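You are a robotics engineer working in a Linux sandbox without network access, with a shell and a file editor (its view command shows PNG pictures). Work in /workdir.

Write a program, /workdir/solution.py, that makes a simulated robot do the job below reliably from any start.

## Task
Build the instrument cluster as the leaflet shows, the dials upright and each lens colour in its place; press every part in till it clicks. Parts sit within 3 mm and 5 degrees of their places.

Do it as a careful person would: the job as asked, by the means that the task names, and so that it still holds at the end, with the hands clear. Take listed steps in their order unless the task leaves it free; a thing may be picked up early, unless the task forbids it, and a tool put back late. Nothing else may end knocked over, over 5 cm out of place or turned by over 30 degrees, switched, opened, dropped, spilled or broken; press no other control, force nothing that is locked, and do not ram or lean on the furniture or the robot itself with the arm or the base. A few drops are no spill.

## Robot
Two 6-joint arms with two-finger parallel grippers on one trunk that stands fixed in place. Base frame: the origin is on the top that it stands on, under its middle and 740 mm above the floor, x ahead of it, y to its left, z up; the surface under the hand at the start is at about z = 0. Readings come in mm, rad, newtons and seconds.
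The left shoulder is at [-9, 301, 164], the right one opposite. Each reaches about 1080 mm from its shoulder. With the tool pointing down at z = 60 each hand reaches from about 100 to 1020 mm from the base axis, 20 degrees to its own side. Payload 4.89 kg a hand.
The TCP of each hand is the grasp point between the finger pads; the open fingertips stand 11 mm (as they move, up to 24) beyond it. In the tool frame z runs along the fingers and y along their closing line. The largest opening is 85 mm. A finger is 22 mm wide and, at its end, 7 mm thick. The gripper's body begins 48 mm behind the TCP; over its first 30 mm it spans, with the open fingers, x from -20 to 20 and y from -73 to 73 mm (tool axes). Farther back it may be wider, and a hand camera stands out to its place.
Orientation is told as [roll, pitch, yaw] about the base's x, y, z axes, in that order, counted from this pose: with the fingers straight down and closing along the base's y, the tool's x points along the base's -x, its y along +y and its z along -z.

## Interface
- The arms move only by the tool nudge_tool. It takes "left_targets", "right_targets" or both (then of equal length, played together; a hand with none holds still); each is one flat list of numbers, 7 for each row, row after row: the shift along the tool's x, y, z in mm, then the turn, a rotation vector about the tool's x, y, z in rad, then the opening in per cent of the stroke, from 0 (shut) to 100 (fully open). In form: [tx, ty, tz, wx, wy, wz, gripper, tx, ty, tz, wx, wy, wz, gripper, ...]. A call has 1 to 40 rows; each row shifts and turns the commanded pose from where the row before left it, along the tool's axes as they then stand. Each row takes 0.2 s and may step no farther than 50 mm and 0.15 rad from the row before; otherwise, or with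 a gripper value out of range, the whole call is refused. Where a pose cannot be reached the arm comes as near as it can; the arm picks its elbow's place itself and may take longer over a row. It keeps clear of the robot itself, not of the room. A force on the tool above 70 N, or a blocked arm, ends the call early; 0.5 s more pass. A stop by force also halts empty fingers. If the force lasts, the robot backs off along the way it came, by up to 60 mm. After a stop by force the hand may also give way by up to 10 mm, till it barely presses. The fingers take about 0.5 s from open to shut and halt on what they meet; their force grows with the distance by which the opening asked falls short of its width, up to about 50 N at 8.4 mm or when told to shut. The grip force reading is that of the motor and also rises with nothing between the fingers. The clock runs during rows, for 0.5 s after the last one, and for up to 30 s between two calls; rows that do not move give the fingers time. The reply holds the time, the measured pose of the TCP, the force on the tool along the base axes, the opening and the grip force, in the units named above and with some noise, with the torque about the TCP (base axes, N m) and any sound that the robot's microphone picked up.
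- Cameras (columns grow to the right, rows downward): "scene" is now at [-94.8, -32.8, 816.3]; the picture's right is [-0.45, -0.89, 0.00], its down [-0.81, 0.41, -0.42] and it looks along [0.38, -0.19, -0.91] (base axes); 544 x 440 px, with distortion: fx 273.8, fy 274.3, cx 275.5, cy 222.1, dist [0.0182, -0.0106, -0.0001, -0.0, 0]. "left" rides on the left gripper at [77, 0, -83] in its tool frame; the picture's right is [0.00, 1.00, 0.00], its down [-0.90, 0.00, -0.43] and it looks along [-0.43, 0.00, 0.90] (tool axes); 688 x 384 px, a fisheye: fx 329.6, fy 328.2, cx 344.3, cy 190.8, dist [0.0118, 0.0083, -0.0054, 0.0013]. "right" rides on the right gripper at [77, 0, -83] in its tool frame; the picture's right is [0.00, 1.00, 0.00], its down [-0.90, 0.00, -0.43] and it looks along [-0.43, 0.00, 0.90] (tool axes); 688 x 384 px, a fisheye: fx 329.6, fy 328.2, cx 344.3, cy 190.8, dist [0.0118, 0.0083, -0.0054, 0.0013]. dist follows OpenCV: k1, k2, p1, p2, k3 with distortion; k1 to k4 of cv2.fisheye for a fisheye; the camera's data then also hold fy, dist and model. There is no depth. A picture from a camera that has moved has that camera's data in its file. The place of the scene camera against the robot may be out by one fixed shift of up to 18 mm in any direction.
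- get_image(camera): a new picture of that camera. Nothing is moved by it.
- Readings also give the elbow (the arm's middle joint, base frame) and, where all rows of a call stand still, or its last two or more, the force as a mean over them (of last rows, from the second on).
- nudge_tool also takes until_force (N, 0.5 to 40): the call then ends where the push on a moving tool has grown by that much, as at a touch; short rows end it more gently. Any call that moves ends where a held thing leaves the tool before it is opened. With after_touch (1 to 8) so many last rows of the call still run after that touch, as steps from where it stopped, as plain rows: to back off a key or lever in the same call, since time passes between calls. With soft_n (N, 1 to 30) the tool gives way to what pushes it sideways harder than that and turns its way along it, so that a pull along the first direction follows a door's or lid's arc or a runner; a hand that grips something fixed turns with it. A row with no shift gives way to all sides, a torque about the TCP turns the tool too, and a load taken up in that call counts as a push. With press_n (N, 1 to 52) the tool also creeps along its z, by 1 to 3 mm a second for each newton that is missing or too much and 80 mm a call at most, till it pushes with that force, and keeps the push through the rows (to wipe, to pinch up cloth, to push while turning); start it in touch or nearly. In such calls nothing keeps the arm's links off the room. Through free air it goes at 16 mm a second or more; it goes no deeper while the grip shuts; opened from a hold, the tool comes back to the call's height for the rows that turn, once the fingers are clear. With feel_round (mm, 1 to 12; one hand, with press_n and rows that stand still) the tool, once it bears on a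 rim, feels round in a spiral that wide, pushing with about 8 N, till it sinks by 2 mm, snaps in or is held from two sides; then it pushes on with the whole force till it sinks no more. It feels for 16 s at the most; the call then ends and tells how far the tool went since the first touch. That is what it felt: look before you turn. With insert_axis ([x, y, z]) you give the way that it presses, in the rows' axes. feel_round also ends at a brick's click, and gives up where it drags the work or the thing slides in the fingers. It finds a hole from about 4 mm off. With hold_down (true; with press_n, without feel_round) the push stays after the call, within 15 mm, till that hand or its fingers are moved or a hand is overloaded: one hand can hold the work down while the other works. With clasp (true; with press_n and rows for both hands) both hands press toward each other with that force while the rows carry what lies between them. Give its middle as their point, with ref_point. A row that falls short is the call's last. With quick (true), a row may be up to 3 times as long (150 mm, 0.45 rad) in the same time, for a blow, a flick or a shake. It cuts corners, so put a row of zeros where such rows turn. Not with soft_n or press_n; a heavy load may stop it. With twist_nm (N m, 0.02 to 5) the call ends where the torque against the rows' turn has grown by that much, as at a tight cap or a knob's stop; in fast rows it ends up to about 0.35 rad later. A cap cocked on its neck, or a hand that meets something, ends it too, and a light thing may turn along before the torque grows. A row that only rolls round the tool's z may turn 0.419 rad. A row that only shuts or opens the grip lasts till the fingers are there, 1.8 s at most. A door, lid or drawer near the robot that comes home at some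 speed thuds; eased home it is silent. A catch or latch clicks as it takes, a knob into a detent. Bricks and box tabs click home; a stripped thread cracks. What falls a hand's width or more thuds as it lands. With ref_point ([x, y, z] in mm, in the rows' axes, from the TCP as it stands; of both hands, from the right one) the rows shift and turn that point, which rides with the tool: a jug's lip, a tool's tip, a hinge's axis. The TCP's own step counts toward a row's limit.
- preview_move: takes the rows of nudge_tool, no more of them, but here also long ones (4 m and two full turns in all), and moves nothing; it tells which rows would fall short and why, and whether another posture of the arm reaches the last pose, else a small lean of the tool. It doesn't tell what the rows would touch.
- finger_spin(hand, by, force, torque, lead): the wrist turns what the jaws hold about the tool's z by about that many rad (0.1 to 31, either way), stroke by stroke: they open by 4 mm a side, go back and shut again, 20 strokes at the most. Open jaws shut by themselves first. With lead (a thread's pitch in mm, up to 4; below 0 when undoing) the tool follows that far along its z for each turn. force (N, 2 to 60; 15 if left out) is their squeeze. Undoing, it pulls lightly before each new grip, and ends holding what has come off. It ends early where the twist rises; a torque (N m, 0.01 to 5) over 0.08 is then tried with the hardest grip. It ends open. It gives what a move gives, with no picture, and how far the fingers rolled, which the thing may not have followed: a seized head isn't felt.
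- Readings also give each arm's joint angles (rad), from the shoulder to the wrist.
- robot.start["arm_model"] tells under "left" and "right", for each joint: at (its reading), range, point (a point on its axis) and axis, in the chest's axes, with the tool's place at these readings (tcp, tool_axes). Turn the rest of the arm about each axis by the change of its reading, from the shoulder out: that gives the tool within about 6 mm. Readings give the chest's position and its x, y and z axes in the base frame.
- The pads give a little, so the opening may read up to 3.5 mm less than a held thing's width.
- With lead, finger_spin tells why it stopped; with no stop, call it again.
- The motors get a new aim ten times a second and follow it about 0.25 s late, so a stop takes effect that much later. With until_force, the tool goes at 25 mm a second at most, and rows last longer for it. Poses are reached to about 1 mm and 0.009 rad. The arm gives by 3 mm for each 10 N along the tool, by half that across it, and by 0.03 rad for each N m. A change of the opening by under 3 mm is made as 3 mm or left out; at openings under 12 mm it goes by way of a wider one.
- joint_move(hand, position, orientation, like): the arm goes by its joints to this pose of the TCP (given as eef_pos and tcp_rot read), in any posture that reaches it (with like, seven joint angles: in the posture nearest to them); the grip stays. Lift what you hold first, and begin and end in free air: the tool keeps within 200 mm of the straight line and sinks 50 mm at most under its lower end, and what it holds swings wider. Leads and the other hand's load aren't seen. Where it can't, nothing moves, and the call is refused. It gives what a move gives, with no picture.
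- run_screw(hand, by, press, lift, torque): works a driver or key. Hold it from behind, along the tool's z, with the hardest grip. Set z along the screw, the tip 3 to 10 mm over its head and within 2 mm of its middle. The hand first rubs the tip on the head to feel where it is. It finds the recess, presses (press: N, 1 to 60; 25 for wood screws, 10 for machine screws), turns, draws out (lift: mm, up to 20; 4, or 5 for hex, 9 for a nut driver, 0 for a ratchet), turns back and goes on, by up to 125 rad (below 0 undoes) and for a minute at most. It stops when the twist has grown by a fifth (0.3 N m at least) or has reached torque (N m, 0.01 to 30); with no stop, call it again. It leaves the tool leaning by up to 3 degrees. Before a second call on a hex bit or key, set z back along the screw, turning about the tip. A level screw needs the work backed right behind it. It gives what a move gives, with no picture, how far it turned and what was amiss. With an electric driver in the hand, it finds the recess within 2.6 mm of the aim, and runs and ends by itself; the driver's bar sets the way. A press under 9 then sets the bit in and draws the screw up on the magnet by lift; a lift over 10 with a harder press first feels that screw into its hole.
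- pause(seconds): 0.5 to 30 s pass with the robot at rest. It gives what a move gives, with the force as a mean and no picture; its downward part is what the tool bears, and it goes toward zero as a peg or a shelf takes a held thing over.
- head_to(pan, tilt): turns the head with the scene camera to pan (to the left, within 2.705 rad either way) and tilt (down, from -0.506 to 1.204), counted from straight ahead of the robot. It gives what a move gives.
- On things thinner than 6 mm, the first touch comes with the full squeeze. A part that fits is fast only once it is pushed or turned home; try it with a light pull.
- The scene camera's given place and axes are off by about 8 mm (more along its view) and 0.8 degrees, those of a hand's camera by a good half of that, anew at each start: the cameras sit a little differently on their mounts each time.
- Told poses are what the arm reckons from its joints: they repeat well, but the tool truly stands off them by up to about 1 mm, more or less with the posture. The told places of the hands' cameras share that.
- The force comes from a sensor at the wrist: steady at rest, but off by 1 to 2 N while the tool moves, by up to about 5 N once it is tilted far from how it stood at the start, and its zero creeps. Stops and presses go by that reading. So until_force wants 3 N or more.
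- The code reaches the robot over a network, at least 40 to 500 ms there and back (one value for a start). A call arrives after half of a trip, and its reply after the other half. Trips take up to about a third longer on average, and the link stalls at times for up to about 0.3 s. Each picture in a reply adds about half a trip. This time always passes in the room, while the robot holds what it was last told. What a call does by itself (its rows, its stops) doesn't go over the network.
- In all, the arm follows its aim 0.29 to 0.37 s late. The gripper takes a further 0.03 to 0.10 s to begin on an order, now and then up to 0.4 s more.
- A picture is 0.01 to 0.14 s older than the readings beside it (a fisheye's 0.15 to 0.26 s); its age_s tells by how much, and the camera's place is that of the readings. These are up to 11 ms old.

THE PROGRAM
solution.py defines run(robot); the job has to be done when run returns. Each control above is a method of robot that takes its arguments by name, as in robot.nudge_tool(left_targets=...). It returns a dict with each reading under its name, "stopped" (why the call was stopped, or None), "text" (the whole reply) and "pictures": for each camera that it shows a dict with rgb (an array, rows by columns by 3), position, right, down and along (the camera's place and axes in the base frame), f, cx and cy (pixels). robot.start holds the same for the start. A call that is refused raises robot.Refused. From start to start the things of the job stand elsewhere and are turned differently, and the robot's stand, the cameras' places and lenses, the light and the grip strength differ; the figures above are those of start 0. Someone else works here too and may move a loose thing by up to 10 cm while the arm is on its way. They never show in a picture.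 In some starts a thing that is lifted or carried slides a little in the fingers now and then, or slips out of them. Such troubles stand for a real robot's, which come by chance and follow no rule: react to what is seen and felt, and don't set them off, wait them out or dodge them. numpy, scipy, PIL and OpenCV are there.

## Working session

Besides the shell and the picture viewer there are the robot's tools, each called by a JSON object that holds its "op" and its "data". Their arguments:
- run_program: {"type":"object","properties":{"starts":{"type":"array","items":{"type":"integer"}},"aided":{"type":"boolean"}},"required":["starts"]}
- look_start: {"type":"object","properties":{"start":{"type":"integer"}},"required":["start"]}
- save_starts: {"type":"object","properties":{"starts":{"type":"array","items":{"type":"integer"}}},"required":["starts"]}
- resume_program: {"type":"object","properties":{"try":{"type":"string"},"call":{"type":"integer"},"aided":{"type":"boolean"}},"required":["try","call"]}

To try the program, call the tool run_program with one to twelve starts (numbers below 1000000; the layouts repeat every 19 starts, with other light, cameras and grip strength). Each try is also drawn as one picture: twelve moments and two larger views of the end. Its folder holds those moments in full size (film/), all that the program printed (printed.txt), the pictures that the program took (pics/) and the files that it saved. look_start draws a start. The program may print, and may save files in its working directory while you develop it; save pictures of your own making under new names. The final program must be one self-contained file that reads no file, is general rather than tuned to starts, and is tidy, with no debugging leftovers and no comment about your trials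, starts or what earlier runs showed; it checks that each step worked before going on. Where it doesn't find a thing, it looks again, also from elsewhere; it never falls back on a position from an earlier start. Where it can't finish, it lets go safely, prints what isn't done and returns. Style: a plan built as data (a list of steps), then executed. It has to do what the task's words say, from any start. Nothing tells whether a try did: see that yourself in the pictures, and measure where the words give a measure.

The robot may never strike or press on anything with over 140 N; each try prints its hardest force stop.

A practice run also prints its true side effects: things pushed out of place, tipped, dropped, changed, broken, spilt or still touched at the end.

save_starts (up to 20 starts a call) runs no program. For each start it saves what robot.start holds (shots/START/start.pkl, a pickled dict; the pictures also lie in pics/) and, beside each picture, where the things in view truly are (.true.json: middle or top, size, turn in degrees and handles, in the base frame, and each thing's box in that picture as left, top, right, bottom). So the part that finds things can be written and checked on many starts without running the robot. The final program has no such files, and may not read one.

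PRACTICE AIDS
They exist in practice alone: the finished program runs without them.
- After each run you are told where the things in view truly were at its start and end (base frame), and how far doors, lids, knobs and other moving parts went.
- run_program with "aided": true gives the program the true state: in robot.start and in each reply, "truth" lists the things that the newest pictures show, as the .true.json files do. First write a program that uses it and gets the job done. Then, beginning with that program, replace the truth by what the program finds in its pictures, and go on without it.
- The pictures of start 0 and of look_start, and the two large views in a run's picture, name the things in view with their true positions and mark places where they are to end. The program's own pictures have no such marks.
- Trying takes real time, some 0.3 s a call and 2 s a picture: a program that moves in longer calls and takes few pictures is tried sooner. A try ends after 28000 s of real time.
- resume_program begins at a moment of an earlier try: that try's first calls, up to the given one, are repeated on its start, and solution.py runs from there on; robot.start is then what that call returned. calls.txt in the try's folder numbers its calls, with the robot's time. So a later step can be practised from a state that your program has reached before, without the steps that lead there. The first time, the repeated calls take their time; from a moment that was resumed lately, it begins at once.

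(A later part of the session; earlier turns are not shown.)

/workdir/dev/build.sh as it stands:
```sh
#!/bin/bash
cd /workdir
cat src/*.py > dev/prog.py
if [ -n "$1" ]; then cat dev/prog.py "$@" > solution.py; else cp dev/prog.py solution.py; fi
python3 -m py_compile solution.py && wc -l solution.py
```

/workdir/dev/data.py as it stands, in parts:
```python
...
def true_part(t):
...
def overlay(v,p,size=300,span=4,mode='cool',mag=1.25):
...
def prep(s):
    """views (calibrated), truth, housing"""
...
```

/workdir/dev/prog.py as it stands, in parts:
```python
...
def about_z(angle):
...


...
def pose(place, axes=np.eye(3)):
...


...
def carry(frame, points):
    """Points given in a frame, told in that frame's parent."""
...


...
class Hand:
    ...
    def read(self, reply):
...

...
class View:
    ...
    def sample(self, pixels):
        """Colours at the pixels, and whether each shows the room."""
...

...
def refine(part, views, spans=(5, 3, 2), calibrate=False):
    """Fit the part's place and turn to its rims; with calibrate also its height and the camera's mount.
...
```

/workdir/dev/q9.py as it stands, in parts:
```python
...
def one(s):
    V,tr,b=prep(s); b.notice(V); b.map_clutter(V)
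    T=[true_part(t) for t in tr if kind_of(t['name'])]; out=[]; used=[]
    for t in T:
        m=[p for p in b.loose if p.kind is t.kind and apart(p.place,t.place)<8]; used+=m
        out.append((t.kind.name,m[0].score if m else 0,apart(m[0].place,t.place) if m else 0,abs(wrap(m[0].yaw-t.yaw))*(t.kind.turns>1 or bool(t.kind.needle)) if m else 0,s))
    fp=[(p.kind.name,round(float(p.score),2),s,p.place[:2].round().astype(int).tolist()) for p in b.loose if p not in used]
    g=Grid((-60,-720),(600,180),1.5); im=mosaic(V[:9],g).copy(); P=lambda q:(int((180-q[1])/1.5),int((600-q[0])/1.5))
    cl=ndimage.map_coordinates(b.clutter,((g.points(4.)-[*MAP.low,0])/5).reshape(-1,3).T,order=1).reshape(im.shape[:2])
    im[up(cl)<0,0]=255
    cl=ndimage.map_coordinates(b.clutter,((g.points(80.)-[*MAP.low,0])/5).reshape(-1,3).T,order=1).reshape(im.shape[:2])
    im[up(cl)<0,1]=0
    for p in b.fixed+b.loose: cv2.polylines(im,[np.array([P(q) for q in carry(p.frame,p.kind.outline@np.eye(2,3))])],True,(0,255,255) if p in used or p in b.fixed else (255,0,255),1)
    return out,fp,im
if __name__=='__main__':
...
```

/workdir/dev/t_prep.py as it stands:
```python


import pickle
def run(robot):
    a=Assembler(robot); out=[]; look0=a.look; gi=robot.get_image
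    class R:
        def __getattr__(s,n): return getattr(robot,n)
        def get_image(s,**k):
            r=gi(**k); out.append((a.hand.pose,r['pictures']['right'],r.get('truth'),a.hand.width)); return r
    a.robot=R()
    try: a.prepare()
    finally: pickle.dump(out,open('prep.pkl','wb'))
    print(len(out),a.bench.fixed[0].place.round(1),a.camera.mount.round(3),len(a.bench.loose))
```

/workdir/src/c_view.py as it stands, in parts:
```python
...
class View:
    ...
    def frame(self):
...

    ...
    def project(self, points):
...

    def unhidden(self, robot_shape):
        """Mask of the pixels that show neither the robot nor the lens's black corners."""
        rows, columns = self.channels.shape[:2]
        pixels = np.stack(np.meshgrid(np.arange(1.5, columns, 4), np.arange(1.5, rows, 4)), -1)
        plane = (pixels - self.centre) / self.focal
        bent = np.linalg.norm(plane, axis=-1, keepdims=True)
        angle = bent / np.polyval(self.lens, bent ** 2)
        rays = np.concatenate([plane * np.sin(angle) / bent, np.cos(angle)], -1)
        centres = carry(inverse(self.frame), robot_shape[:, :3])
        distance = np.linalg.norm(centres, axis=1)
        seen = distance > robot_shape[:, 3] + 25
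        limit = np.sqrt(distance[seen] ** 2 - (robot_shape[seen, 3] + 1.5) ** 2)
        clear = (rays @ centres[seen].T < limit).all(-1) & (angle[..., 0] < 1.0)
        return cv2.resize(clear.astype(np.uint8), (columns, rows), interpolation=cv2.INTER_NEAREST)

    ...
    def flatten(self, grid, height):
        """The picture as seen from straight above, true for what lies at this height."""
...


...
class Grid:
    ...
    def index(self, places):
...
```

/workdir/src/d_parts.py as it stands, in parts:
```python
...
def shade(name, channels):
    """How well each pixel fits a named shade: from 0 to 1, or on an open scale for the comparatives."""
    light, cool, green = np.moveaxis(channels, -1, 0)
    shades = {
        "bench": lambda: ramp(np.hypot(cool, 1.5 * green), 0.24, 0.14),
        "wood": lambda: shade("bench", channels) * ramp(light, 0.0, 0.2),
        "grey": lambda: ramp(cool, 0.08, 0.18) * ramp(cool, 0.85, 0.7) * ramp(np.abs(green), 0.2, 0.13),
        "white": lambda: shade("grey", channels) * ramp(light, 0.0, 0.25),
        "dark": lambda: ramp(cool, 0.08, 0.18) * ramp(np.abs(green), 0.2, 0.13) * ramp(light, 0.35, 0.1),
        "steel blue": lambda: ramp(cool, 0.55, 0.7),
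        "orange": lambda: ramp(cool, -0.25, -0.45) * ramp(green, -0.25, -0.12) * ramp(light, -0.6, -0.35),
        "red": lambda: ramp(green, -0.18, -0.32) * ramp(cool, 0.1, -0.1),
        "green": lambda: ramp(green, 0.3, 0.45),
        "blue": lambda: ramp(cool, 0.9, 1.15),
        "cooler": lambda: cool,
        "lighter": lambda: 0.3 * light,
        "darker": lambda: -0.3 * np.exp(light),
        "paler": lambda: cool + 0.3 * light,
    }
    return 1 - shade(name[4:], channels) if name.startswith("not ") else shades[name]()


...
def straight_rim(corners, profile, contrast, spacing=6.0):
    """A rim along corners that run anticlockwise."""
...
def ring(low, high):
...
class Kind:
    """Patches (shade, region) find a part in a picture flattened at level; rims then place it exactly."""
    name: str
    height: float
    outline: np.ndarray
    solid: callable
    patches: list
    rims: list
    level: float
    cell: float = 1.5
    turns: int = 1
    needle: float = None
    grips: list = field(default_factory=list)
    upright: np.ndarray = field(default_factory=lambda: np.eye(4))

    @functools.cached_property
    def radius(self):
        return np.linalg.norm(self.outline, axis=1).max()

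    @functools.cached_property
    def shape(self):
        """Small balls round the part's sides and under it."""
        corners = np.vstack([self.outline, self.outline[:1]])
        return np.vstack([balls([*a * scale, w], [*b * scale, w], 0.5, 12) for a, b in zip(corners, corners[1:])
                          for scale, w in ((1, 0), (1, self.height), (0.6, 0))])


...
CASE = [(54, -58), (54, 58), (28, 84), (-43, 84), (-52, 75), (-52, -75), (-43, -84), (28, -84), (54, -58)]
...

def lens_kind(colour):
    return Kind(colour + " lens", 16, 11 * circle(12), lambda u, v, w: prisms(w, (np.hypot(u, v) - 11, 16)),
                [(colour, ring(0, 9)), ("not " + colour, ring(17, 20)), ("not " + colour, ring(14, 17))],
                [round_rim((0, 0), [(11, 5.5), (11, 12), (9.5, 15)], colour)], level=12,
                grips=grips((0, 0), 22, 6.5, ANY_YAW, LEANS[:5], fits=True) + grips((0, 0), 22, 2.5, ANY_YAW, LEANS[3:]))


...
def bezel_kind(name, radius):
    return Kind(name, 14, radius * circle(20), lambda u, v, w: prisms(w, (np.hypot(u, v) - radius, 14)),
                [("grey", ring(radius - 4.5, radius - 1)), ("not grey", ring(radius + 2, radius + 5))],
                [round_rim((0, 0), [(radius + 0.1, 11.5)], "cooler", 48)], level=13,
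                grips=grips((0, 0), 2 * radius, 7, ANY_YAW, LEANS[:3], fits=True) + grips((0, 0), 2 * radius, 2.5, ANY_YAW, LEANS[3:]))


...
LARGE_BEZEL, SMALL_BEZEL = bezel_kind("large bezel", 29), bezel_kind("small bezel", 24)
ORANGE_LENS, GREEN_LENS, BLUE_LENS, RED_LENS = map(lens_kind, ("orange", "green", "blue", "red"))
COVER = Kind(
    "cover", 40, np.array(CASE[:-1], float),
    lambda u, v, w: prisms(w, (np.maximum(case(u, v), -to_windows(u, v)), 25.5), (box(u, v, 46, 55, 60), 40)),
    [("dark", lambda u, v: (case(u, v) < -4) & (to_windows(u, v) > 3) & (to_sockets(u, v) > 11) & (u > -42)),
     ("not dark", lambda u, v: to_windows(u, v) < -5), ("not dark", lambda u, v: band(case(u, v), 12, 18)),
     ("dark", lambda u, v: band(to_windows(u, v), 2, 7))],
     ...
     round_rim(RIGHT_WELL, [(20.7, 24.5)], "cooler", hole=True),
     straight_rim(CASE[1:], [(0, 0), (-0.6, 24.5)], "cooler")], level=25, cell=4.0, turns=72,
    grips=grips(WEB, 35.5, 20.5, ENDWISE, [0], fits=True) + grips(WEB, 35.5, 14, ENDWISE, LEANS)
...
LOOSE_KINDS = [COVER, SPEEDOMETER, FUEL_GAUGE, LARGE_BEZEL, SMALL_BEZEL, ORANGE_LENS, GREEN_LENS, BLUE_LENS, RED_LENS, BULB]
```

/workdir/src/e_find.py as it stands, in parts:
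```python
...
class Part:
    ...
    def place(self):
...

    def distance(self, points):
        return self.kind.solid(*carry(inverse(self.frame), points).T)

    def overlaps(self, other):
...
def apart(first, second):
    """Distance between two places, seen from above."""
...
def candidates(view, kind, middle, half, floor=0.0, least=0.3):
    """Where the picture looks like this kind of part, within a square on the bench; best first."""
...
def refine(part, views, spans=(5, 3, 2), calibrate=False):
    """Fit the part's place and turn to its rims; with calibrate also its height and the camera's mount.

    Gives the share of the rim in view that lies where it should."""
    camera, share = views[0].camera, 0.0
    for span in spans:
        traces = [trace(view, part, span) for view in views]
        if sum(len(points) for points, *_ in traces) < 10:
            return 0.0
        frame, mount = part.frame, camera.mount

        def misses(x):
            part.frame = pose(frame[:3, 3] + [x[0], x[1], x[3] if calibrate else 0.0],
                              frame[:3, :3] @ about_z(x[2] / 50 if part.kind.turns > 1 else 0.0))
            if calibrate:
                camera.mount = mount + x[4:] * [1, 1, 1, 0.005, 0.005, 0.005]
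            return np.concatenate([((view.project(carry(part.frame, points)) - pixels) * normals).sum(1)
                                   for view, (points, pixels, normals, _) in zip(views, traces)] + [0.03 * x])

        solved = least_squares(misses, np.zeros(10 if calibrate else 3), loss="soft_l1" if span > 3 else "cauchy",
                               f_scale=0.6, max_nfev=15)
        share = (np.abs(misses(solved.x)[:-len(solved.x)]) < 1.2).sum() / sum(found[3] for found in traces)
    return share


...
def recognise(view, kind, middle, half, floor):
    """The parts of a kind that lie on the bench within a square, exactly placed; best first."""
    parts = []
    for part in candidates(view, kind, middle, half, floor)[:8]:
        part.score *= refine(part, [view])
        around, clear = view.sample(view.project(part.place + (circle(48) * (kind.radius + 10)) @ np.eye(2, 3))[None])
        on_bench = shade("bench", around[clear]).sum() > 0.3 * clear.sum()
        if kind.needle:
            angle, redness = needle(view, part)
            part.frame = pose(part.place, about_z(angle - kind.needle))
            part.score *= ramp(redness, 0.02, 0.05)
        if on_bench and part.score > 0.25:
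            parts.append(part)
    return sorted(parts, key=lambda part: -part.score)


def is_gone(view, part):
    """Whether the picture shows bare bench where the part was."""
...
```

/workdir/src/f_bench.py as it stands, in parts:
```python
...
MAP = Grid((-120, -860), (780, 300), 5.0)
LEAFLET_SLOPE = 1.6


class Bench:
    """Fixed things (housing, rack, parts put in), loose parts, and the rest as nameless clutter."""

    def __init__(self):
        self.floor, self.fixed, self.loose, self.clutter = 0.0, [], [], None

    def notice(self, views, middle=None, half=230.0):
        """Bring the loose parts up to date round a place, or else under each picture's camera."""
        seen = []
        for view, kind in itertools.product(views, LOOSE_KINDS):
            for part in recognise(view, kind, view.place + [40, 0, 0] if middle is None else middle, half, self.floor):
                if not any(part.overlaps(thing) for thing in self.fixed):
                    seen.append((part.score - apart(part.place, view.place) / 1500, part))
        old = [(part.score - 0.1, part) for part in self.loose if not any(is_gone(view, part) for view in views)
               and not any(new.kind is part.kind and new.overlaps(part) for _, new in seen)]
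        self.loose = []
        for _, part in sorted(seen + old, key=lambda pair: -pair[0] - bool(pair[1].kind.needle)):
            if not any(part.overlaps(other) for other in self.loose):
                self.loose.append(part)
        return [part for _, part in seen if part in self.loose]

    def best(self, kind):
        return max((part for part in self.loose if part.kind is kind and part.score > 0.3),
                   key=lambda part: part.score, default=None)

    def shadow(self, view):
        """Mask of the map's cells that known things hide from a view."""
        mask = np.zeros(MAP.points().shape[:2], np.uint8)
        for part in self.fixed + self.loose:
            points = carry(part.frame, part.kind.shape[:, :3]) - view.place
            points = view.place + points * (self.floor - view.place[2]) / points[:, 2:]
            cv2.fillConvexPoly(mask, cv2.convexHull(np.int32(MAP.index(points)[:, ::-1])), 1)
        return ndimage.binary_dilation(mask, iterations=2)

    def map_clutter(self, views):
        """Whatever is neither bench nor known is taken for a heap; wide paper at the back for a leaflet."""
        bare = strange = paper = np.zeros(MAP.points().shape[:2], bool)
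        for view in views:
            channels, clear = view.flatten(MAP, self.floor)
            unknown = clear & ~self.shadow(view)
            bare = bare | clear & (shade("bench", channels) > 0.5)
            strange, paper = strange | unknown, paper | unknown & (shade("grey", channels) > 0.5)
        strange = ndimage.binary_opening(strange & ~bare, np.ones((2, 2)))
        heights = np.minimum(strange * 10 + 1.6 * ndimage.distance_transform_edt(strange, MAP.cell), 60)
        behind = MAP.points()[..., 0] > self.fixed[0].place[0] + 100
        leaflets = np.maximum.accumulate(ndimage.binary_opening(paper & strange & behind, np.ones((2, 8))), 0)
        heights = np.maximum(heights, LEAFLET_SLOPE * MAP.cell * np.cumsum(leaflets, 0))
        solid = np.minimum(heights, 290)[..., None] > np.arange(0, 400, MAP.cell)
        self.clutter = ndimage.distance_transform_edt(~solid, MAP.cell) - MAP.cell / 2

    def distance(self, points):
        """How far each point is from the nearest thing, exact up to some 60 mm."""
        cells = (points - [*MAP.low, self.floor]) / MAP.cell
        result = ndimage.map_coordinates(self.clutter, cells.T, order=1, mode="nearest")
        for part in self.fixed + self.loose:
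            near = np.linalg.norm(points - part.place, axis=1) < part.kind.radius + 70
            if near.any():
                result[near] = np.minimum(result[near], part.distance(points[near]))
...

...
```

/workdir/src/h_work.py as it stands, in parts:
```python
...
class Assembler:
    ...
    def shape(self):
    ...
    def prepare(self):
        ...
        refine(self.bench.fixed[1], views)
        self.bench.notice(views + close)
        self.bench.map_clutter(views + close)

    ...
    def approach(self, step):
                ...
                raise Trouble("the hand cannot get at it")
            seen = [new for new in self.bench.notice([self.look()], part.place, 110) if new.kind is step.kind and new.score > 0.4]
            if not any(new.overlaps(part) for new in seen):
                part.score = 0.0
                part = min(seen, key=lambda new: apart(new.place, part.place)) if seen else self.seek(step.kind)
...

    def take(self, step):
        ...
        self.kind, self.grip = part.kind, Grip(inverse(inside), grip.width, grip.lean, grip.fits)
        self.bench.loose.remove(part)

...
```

View /workdir/pics/a.png

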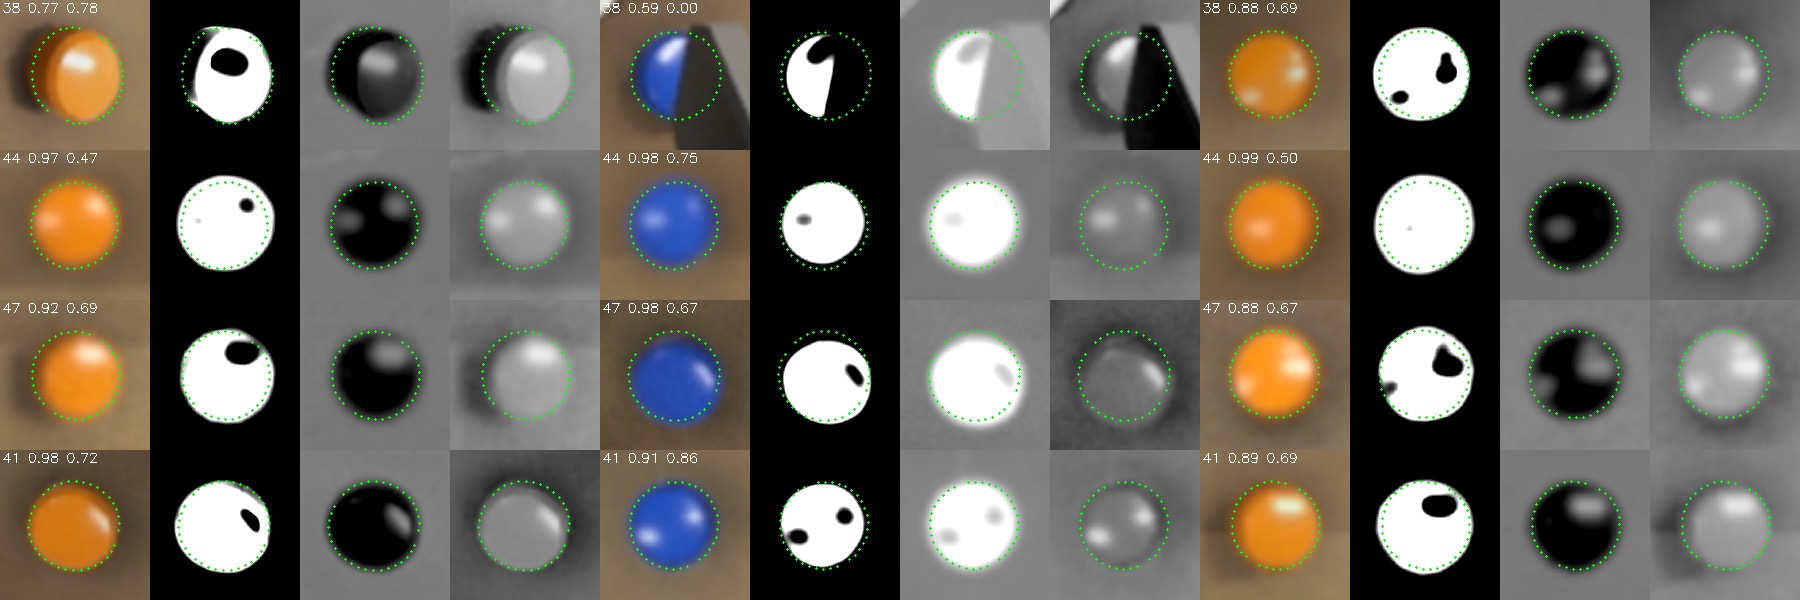

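```bash
cd /workdir; python3 - <<'E'
p='src/d_parts.py'; s=open(p).read()
s=s.replace('''        "cooler": lambda: cool,
''','''        "cooler": lambda: cool,
        "warmer": lambda: -np.exp(cool),
        "greener": lambda: green,
        "redder": lambda: -np.exp(green + cool / 2),
''')
s=s.replace('def lens_kind(colour):','def lens_kind(colour, contrast):').replace('(9.5, 15)], colour)]','(9.5, 15)], contrast)]')
s=s.replace('''ORANGE_LENS, GREEN_LENS, BLUE_LENS, RED_LENS = map(lens_kind, ("orange", "green", "blue", "red"))''',
'''ORANGE_LENS, GREEN_LENS = lens_kind("orange", "warmer"), lens_kind("green", "greener")
BLUE_LENS, RED_LENS = lens_kind("blue", "cooler"), lens_kind("red", "redder")''')
open(p,'w').write(s)
p='src/c_view.py'; s=open(p).read()
s=s.replace('(robot_shape[seen, 3] + 1.5)','(robot_shape[seen, 3] + 2.5)'); open(p,'w').write(s)
p='src/e_find.py'; s=open(p).read()
a=s.index('        def misses(x):'); b=s.index('    return share')
s=s[:a]+'''        def misses(x):
            """The unknowns: blur's swelling of the outline, x, y and turn; then height and mount."""
            part.frame = pose(frame[:3, 3] + [x[1], x[2], x[4] if calibrate else 0.0],
                              frame[:3, :3] @ about_z(x[3] / 50 if part.kind.turns > 1 else 0.0))
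            if calibrate:
                camera.mount = mount + x[5:] * [1, 1, 1, 0.005, 0.005, 0.005]
            return np.concatenate([((view.project(carry(part.frame, points)) - pixels) * normals).sum(1) + 0.3 * x[0]
                                   for view, (points, pixels, normals, _) in zip(views, traces)] + [0.3 * x[:1], 0.03 * x[1:]])

        solved = least_squares(misses, np.zeros(11 if calibrate else 4), loss="soft_l1" if span > 3 else "cauchy",
                               f_scale=0.6, max_nfev=15)
        share = (np.abs(misses(solved.x)[:-len(solved.x)]) < 1.2).sum() / sum(found[3] for found in traces)
'''+s[b:]
s=s.replace('''    for part in candidates(view, kind, middle, half, floor)[:8]:
        part.score''','''    steeply_seen = [part for part in candidates(view, kind, middle, half, floor)
                    if apart(part.place, view.place) < 1.25 * (view.place[2] - floor)]
    for part in steeply_seen[:8]:
        part.score''')
open(p,'w').write(s)
p='src/f_bench.py'; s=open(p).read()
a=s.index('class Bench'); b=s.index('    def distance(self, points)')
s=s[:a]+'''class Bench:
    """Fixed things (housing, rack, parts put in), loose parts, and the rest as nameless clutter.

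    Hints are doubtful sightings: worth a closer look if no sure one is left, but no obstacles."""

    def __init__(self):
        self.floor, self.fixed, self.loose, self.hints = 0.0, [], [], []
        self.heights = self.clutter = None

    def notice(self, views, middle=None, half=230.0):
        """Bring the loose parts up to date round a place, or else under each picture's camera; give those seen."""
        seen = [(part.score - apart(part.place, view.place) / 1500, part)
                for view, kind in itertools.product(views, LOOSE_KINDS)
                for part in recognise(view, kind, view.place + [40, 0, 0] if middle is None else middle, half, self.floor)]
        old = [(part.score - 0.1, part) for part in self.loose + self.hints
               if not any(new.kind is part.kind and new.score > SURE and new.overlaps(part) for _, new in seen)]
        kept = []
        for _, part in sorted(seen + old, key=lambda pair: -pair[0] - (pair[1].score > SURE) * (1 + bool(pair[1].kind.needle))):
            if not any(part.overlaps(other) for other in self.fixed + kept) and not any(is_gone(view, part) for view in views):
                kept.append(part)
        self.loose, self.hints = [part for part in kept if part.score > SURE], [part for part in kept if part.score <= SURE]
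        if self.clutter is not None:
            self.heap_up(self.heights * ~self.shadow([0, 0, 1e6]))
        return [part for _, part in seen if part in self.loose]

    def best(self, kind):
        return max((part for part in self.loose + self.hints if part.kind is kind), key=lambda part: part.score, default=None)

    def forget(self, part):
        self.loose, self.hints = ([other for other in parts if other is not part] for parts in (self.loose, self.hints))

    def shadow(self, eye):
        """Mask of the map's cells that known things hide from an eye."""
        mask = np.zeros(MAP.points().shape[:2], np.uint8)
        for part in self.fixed + self.loose:
            rays = carry(part.frame, part.kind.shape[:, :3]) - eye
            cells = MAP.index(eye + rays * (self.floor - eye[2]) / rays[:, 2:])
            cv2.fillConvexPoly(mask, cv2.convexHull(np.int32(cells[:, ::-1])), 1)
        return ndimage.binary_dilation(mask, iterations=2)

    def map_clutter(self, views):
        """Whatever is neither bench nor known is taken for a heap; wide paper at the back for a leaflet."""
        bare = strange = paper = np.zeros(MAP.points().shape[:2], bool)
        for view in views:
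            channels, clear = view.flatten(MAP, self.floor)
            unknown = clear & ~self.shadow(view.place)
            bare = bare | clear & (shade("bench", channels) > 0.5)
            strange, paper = strange | unknown, paper | unknown & (shade("grey", channels) > 0.5)
        strange = ndimage.binary_opening(strange & ~bare, np.ones((2, 2)))
        heaps = np.minimum(strange * 10 + 1.6 * ndimage.distance_transform_edt(strange, MAP.cell), 60)
        behind = MAP.points()[..., 0] > self.fixed[0].place[0] + 100
        leaflets = np.maximum.accumulate(ndimage.binary_opening(paper & strange & behind, np.ones((2, 12))), 0)
        self.heap_up(np.clip(LEAFLET_SLOPE * MAP.cell * np.cumsum(leaflets, 0), heaps, 290))

    def heap_up(self, heights):
        if not np.array_equal(heights, self.heights):
            solid = heights[..., None] > np.arange(0, 400, MAP.cell)
            self.heights, self.clutter = heights, ndimage.distance_transform_edt(~solid, MAP.cell) - MAP.cell / 2

'''+s[b:]
s=s.replace('LEAFLET_SLOPE = 1.6\n','LEAFLET_SLOPE = 1.6\nSURE = 0.6\n')
open(p,'w').write(s)
p='src/h_work.py'; s=open(p).read()
s=s.replace('self.bench.notice(views + close)','self.bench.notice(views)').replace(' if new.kind is step.kind and new.score > 0.4]',' if new.kind is step.kind]').replace('part.score = 0.0','self.bench.forget(part)').replace('self.bench.loose.remove(part)','self.bench.forget(part)')
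open(p,'w').write(s)
E
dev/build.sh; cd dev; rm /tmp/cal*.pkl; sed -i 's/b.notice(V); b.map_clutter(V)/b.notice(V[:9]); b.map_clutter(V); pickle.dump(([(p.kind.name,p.frame,p.score) for p in b.loose],b.heights),open(f"\/tmp\/bench{s}.pkl","wb"))/; s/m=\[p for p in b.loose if/m=[p for p in b.loose+b.hints if/; s/for p in b.loose if p not in used\]/for p in b.loose+b.hints if p not in used]/; s/    return out,fp,im/    print(s,b.fixed[0].place.round(1),flush=True); return out,fp,im/' q9.py;  time python3 q9.py 38 39 40 41 42 43 44 45 46 47
```

```text
1166 solution.py
40 [ 338.1 -255.     0.9]
38 [ 287.9 -205.1    0.9]
41 [ 338.3 -255.     1.1]
39 [ 288.5 -405.4    1. ]
42 [ 338.  -254.6    0.9]
44 [ 337.8 -355.     1. ]
43 [ 337.7 -304.8    0.9]
45 [ 338.1 -255.1    0.8]
46 [ 337.6 -254.2    1. ]
47 [ 338.6 -254.4    0.8]
bulb low [(0.69, 39), (0.75, 40), (0.8, 41), (0.88, 42)] err [0.6 2.1] yaw [0.05 0.05]
speedometer low [(0.96, 41), (0.96, 43), (0.98, 39), (0.98, 38)] err [0.4 1.2] yaw [0.01 0.01]
fuel gauge low [(0.96, 46), (0.97, 43), (0.98, 42), (0.98, 39)] err [0.7 1.3] yaw [0.02 0.03]
large bezel low [(0.78, 46), (0.98, 47), (1.0, 39), (1.0, 43)] err [0.5 0.9] yaw [0. 0.]
small bezel low [(0.0, 43), (0.93, 46), (0.95, 39), (0.97, 38)] err [0.5 1.1] yaw [0. 0.]
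orange lens low [(0.83, 38), (0.86, 39), (0.86, 45), (0.88, 46)] err [0.6 1.3] yaw [0. 0.]
green lens low [(0.9, 45), (0.95, 47), (0.95, 39), (0.97, 40)] err [0.7 1.3] yaw [0. 0.]
blue lens low [(0.89, 40), (0.9, 45), (0.91, 42), (0.92, 41)] err [0.7 1.7] yaw [0. 0.]
red lens low [(0.93, 41), (0.93, 45), (0.95, 47), (0.97, 42)] err [0.7 1. ] yaw [0. 0.]
cover low [(0.64, 43), (0.67, 46), (0.67, 45), (0.68, 47)] err [0.6 1.3] yaw [0.01 0.01]
108 [('fuel gauge', 0.75, 43, [426, -232]), ('bulb', 0.63, 46, [390, 205]), ('bulb', 0.56, 44, [229, -741]), ('bulb', 0.56, 46, [308, 138]), ('bulb', 0.55, 40, [391, 200]), ('bulb', 0.55, 44, [303, 101]), ('bulb', 0.55, 47, [320, 79]), ('bulb', 0.53, 45, [308, 78])]
real	1m48.496s
user	3m1.014s
sys	0m1.636s
```

```bash
cd /workdir; python3 - <<'E'
p='src/d_parts.py'; s=open(p).read()
s=s.replace('''("not grey", ring(radius + 2, radius + 5))],''','''("not grey", ring(radius + 2, radius + 5)),
                 ("not white", ring(0, radius - 15))],''')
open(p,'w').write(s)
p='src/f_bench.py'; s=open(p).read()
s=s.replace('-pair[0] - (pair[1].score > SURE) * (1 + bool(pair[1].kind.needle))','-pair[0] - (pair[1].score > SURE)')
open(p,'w').write(s)
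E
dev/build.sh; cd dev; cat > q11.py <<'E'
from data import *
ims=[]
for s in (43,46,45,39,38,40):
    V,tr,b=prep(s); t=[true_part(t) for t in tr if 'cover' in t['name']][0]
    best=None
    for v in V[:9]:
        c=candidates(v,COVER,t.place,12,b.floor)
        if c:
            sh=refine(c[0],[v])
            if not best or sh*c[0].score>best[0]: best=(sh*c[0].score,sh,c[0],v)
    _,sh,p,v=best; u,w=np.mgrid[-70:70:1.,-105:105:1.]; ch,cl=v.sample(v.project(carry(p.frame,np.dstack([u,w,u*0+25]))))
    print(s,round(p.score,2),round(sh,2),[round(float(np.where(cl,shade(n,ch),0.5)[r(u,w)].mean()),2) for n,r in COVER.patches]); ims.append(overlay(v,p,500,3,'rgb',1.1))
cv2.imwrite('/workdir/pics/a.png',np.vstack([np.hstack(ims[:3]),np.hstack(ims[3:])])[...,::-1])
E
python3 q11.py
```

```text
1167 solution.py
43 0.8 0.8 [1.0, 0.99, 0.79, 1.0]
46 0.78 0.81 [1.0, 0.92, 0.83, 1.0]
45 0.8 0.84 [1.0, 1.0, 0.77, 1.0]
39 0.9 0.8 [1.0, 0.99, 0.89, 1.0]
38 0.86 0.81 [1.0, 0.99, 0.79, 1.0]
40 0.95 0.89 [1.0, 0.99, 0.92, 1.0]
```

View /workdir/pics/a.png

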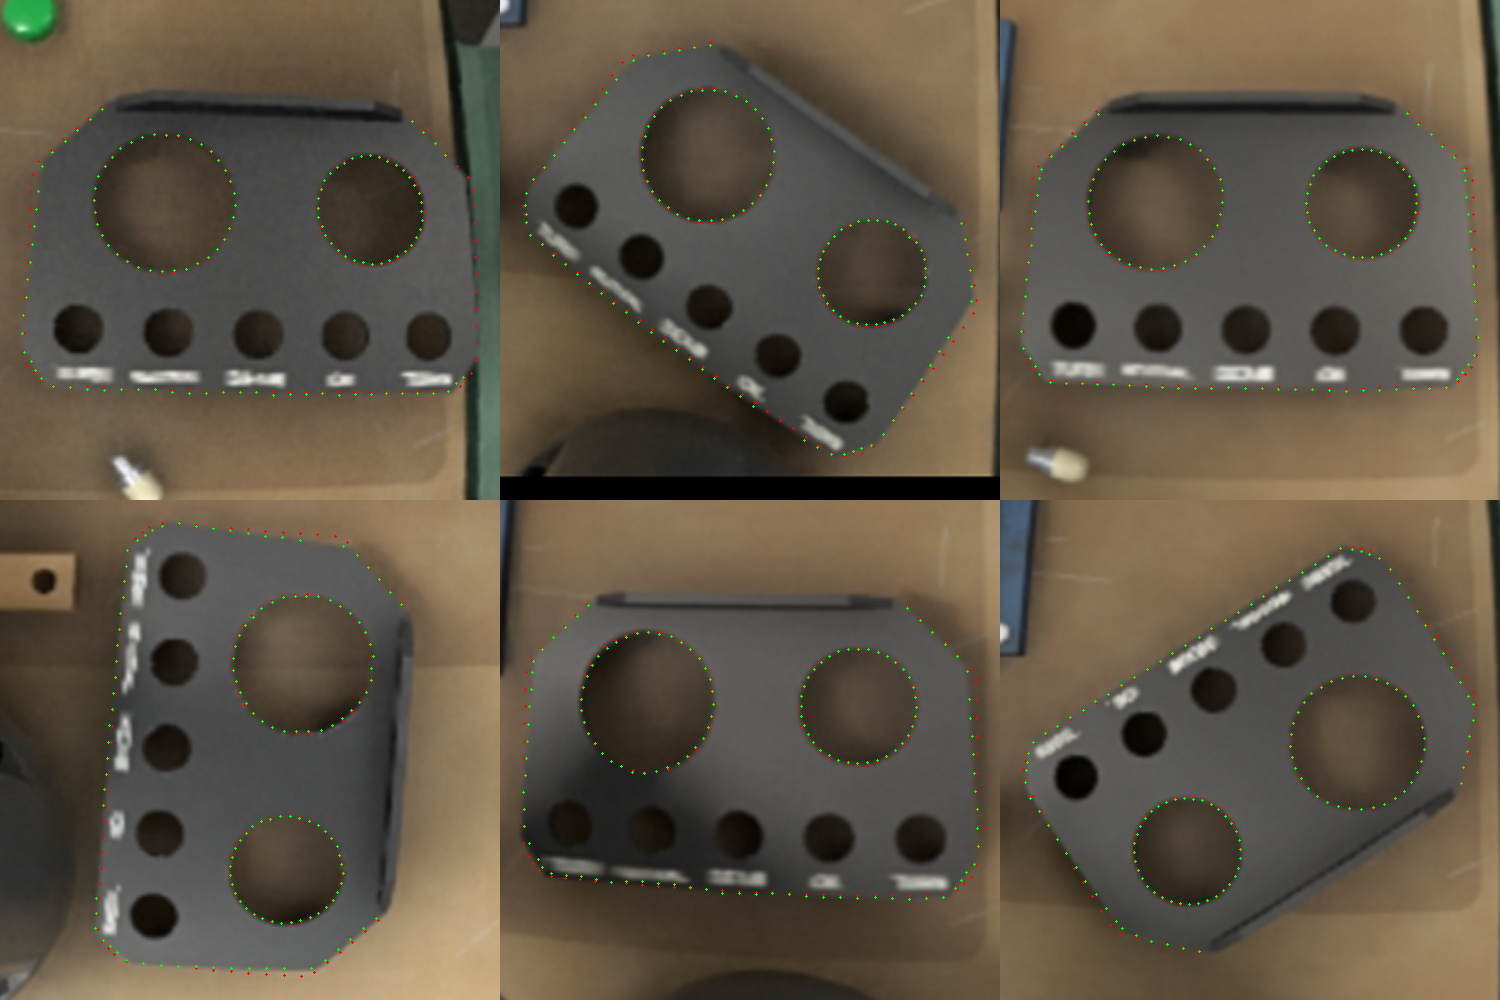

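```bash
cd /workdir; python3 - <<'E'
p='src/d_parts.py'; s=open(p).read()
s=s.replace('''straight_rim(CASE[1:], [(0, 0), (-0.6, 24.5)], "cooler")], level=25, cell=4.0, turns=72,''','''straight_rim(np.multiply(CASE[1:], [1, 0.99]), [(0, 0), (-0.6, 24.5)], "cooler")], level=25, cell=4.0, turns=72, strictness=0.5,''')
s=s.replace('''    needle: float = None
''','''    strictness: float = 1.0
    needle: float = None
''')
open(p,'w').write(s)
p='src/e_find.py'; s=open(p).read()
s=s.replace("part.score *= refine(part, [view])","part.score = (part.score * refine(part, [view])) ** kind.strictness").replace("if on_bench and part.score > 0.25:","if on_bench and part.score > 0.4:")
open(p,'w').write(s)
E
sed -i 's/    print(len(out).*/    print(len(out),a.bench.fixed[0].place.round(1))/' dev/t_prep.py; dev/build.sh dev/t_prep.py
```

```text
1181 solution.py
```

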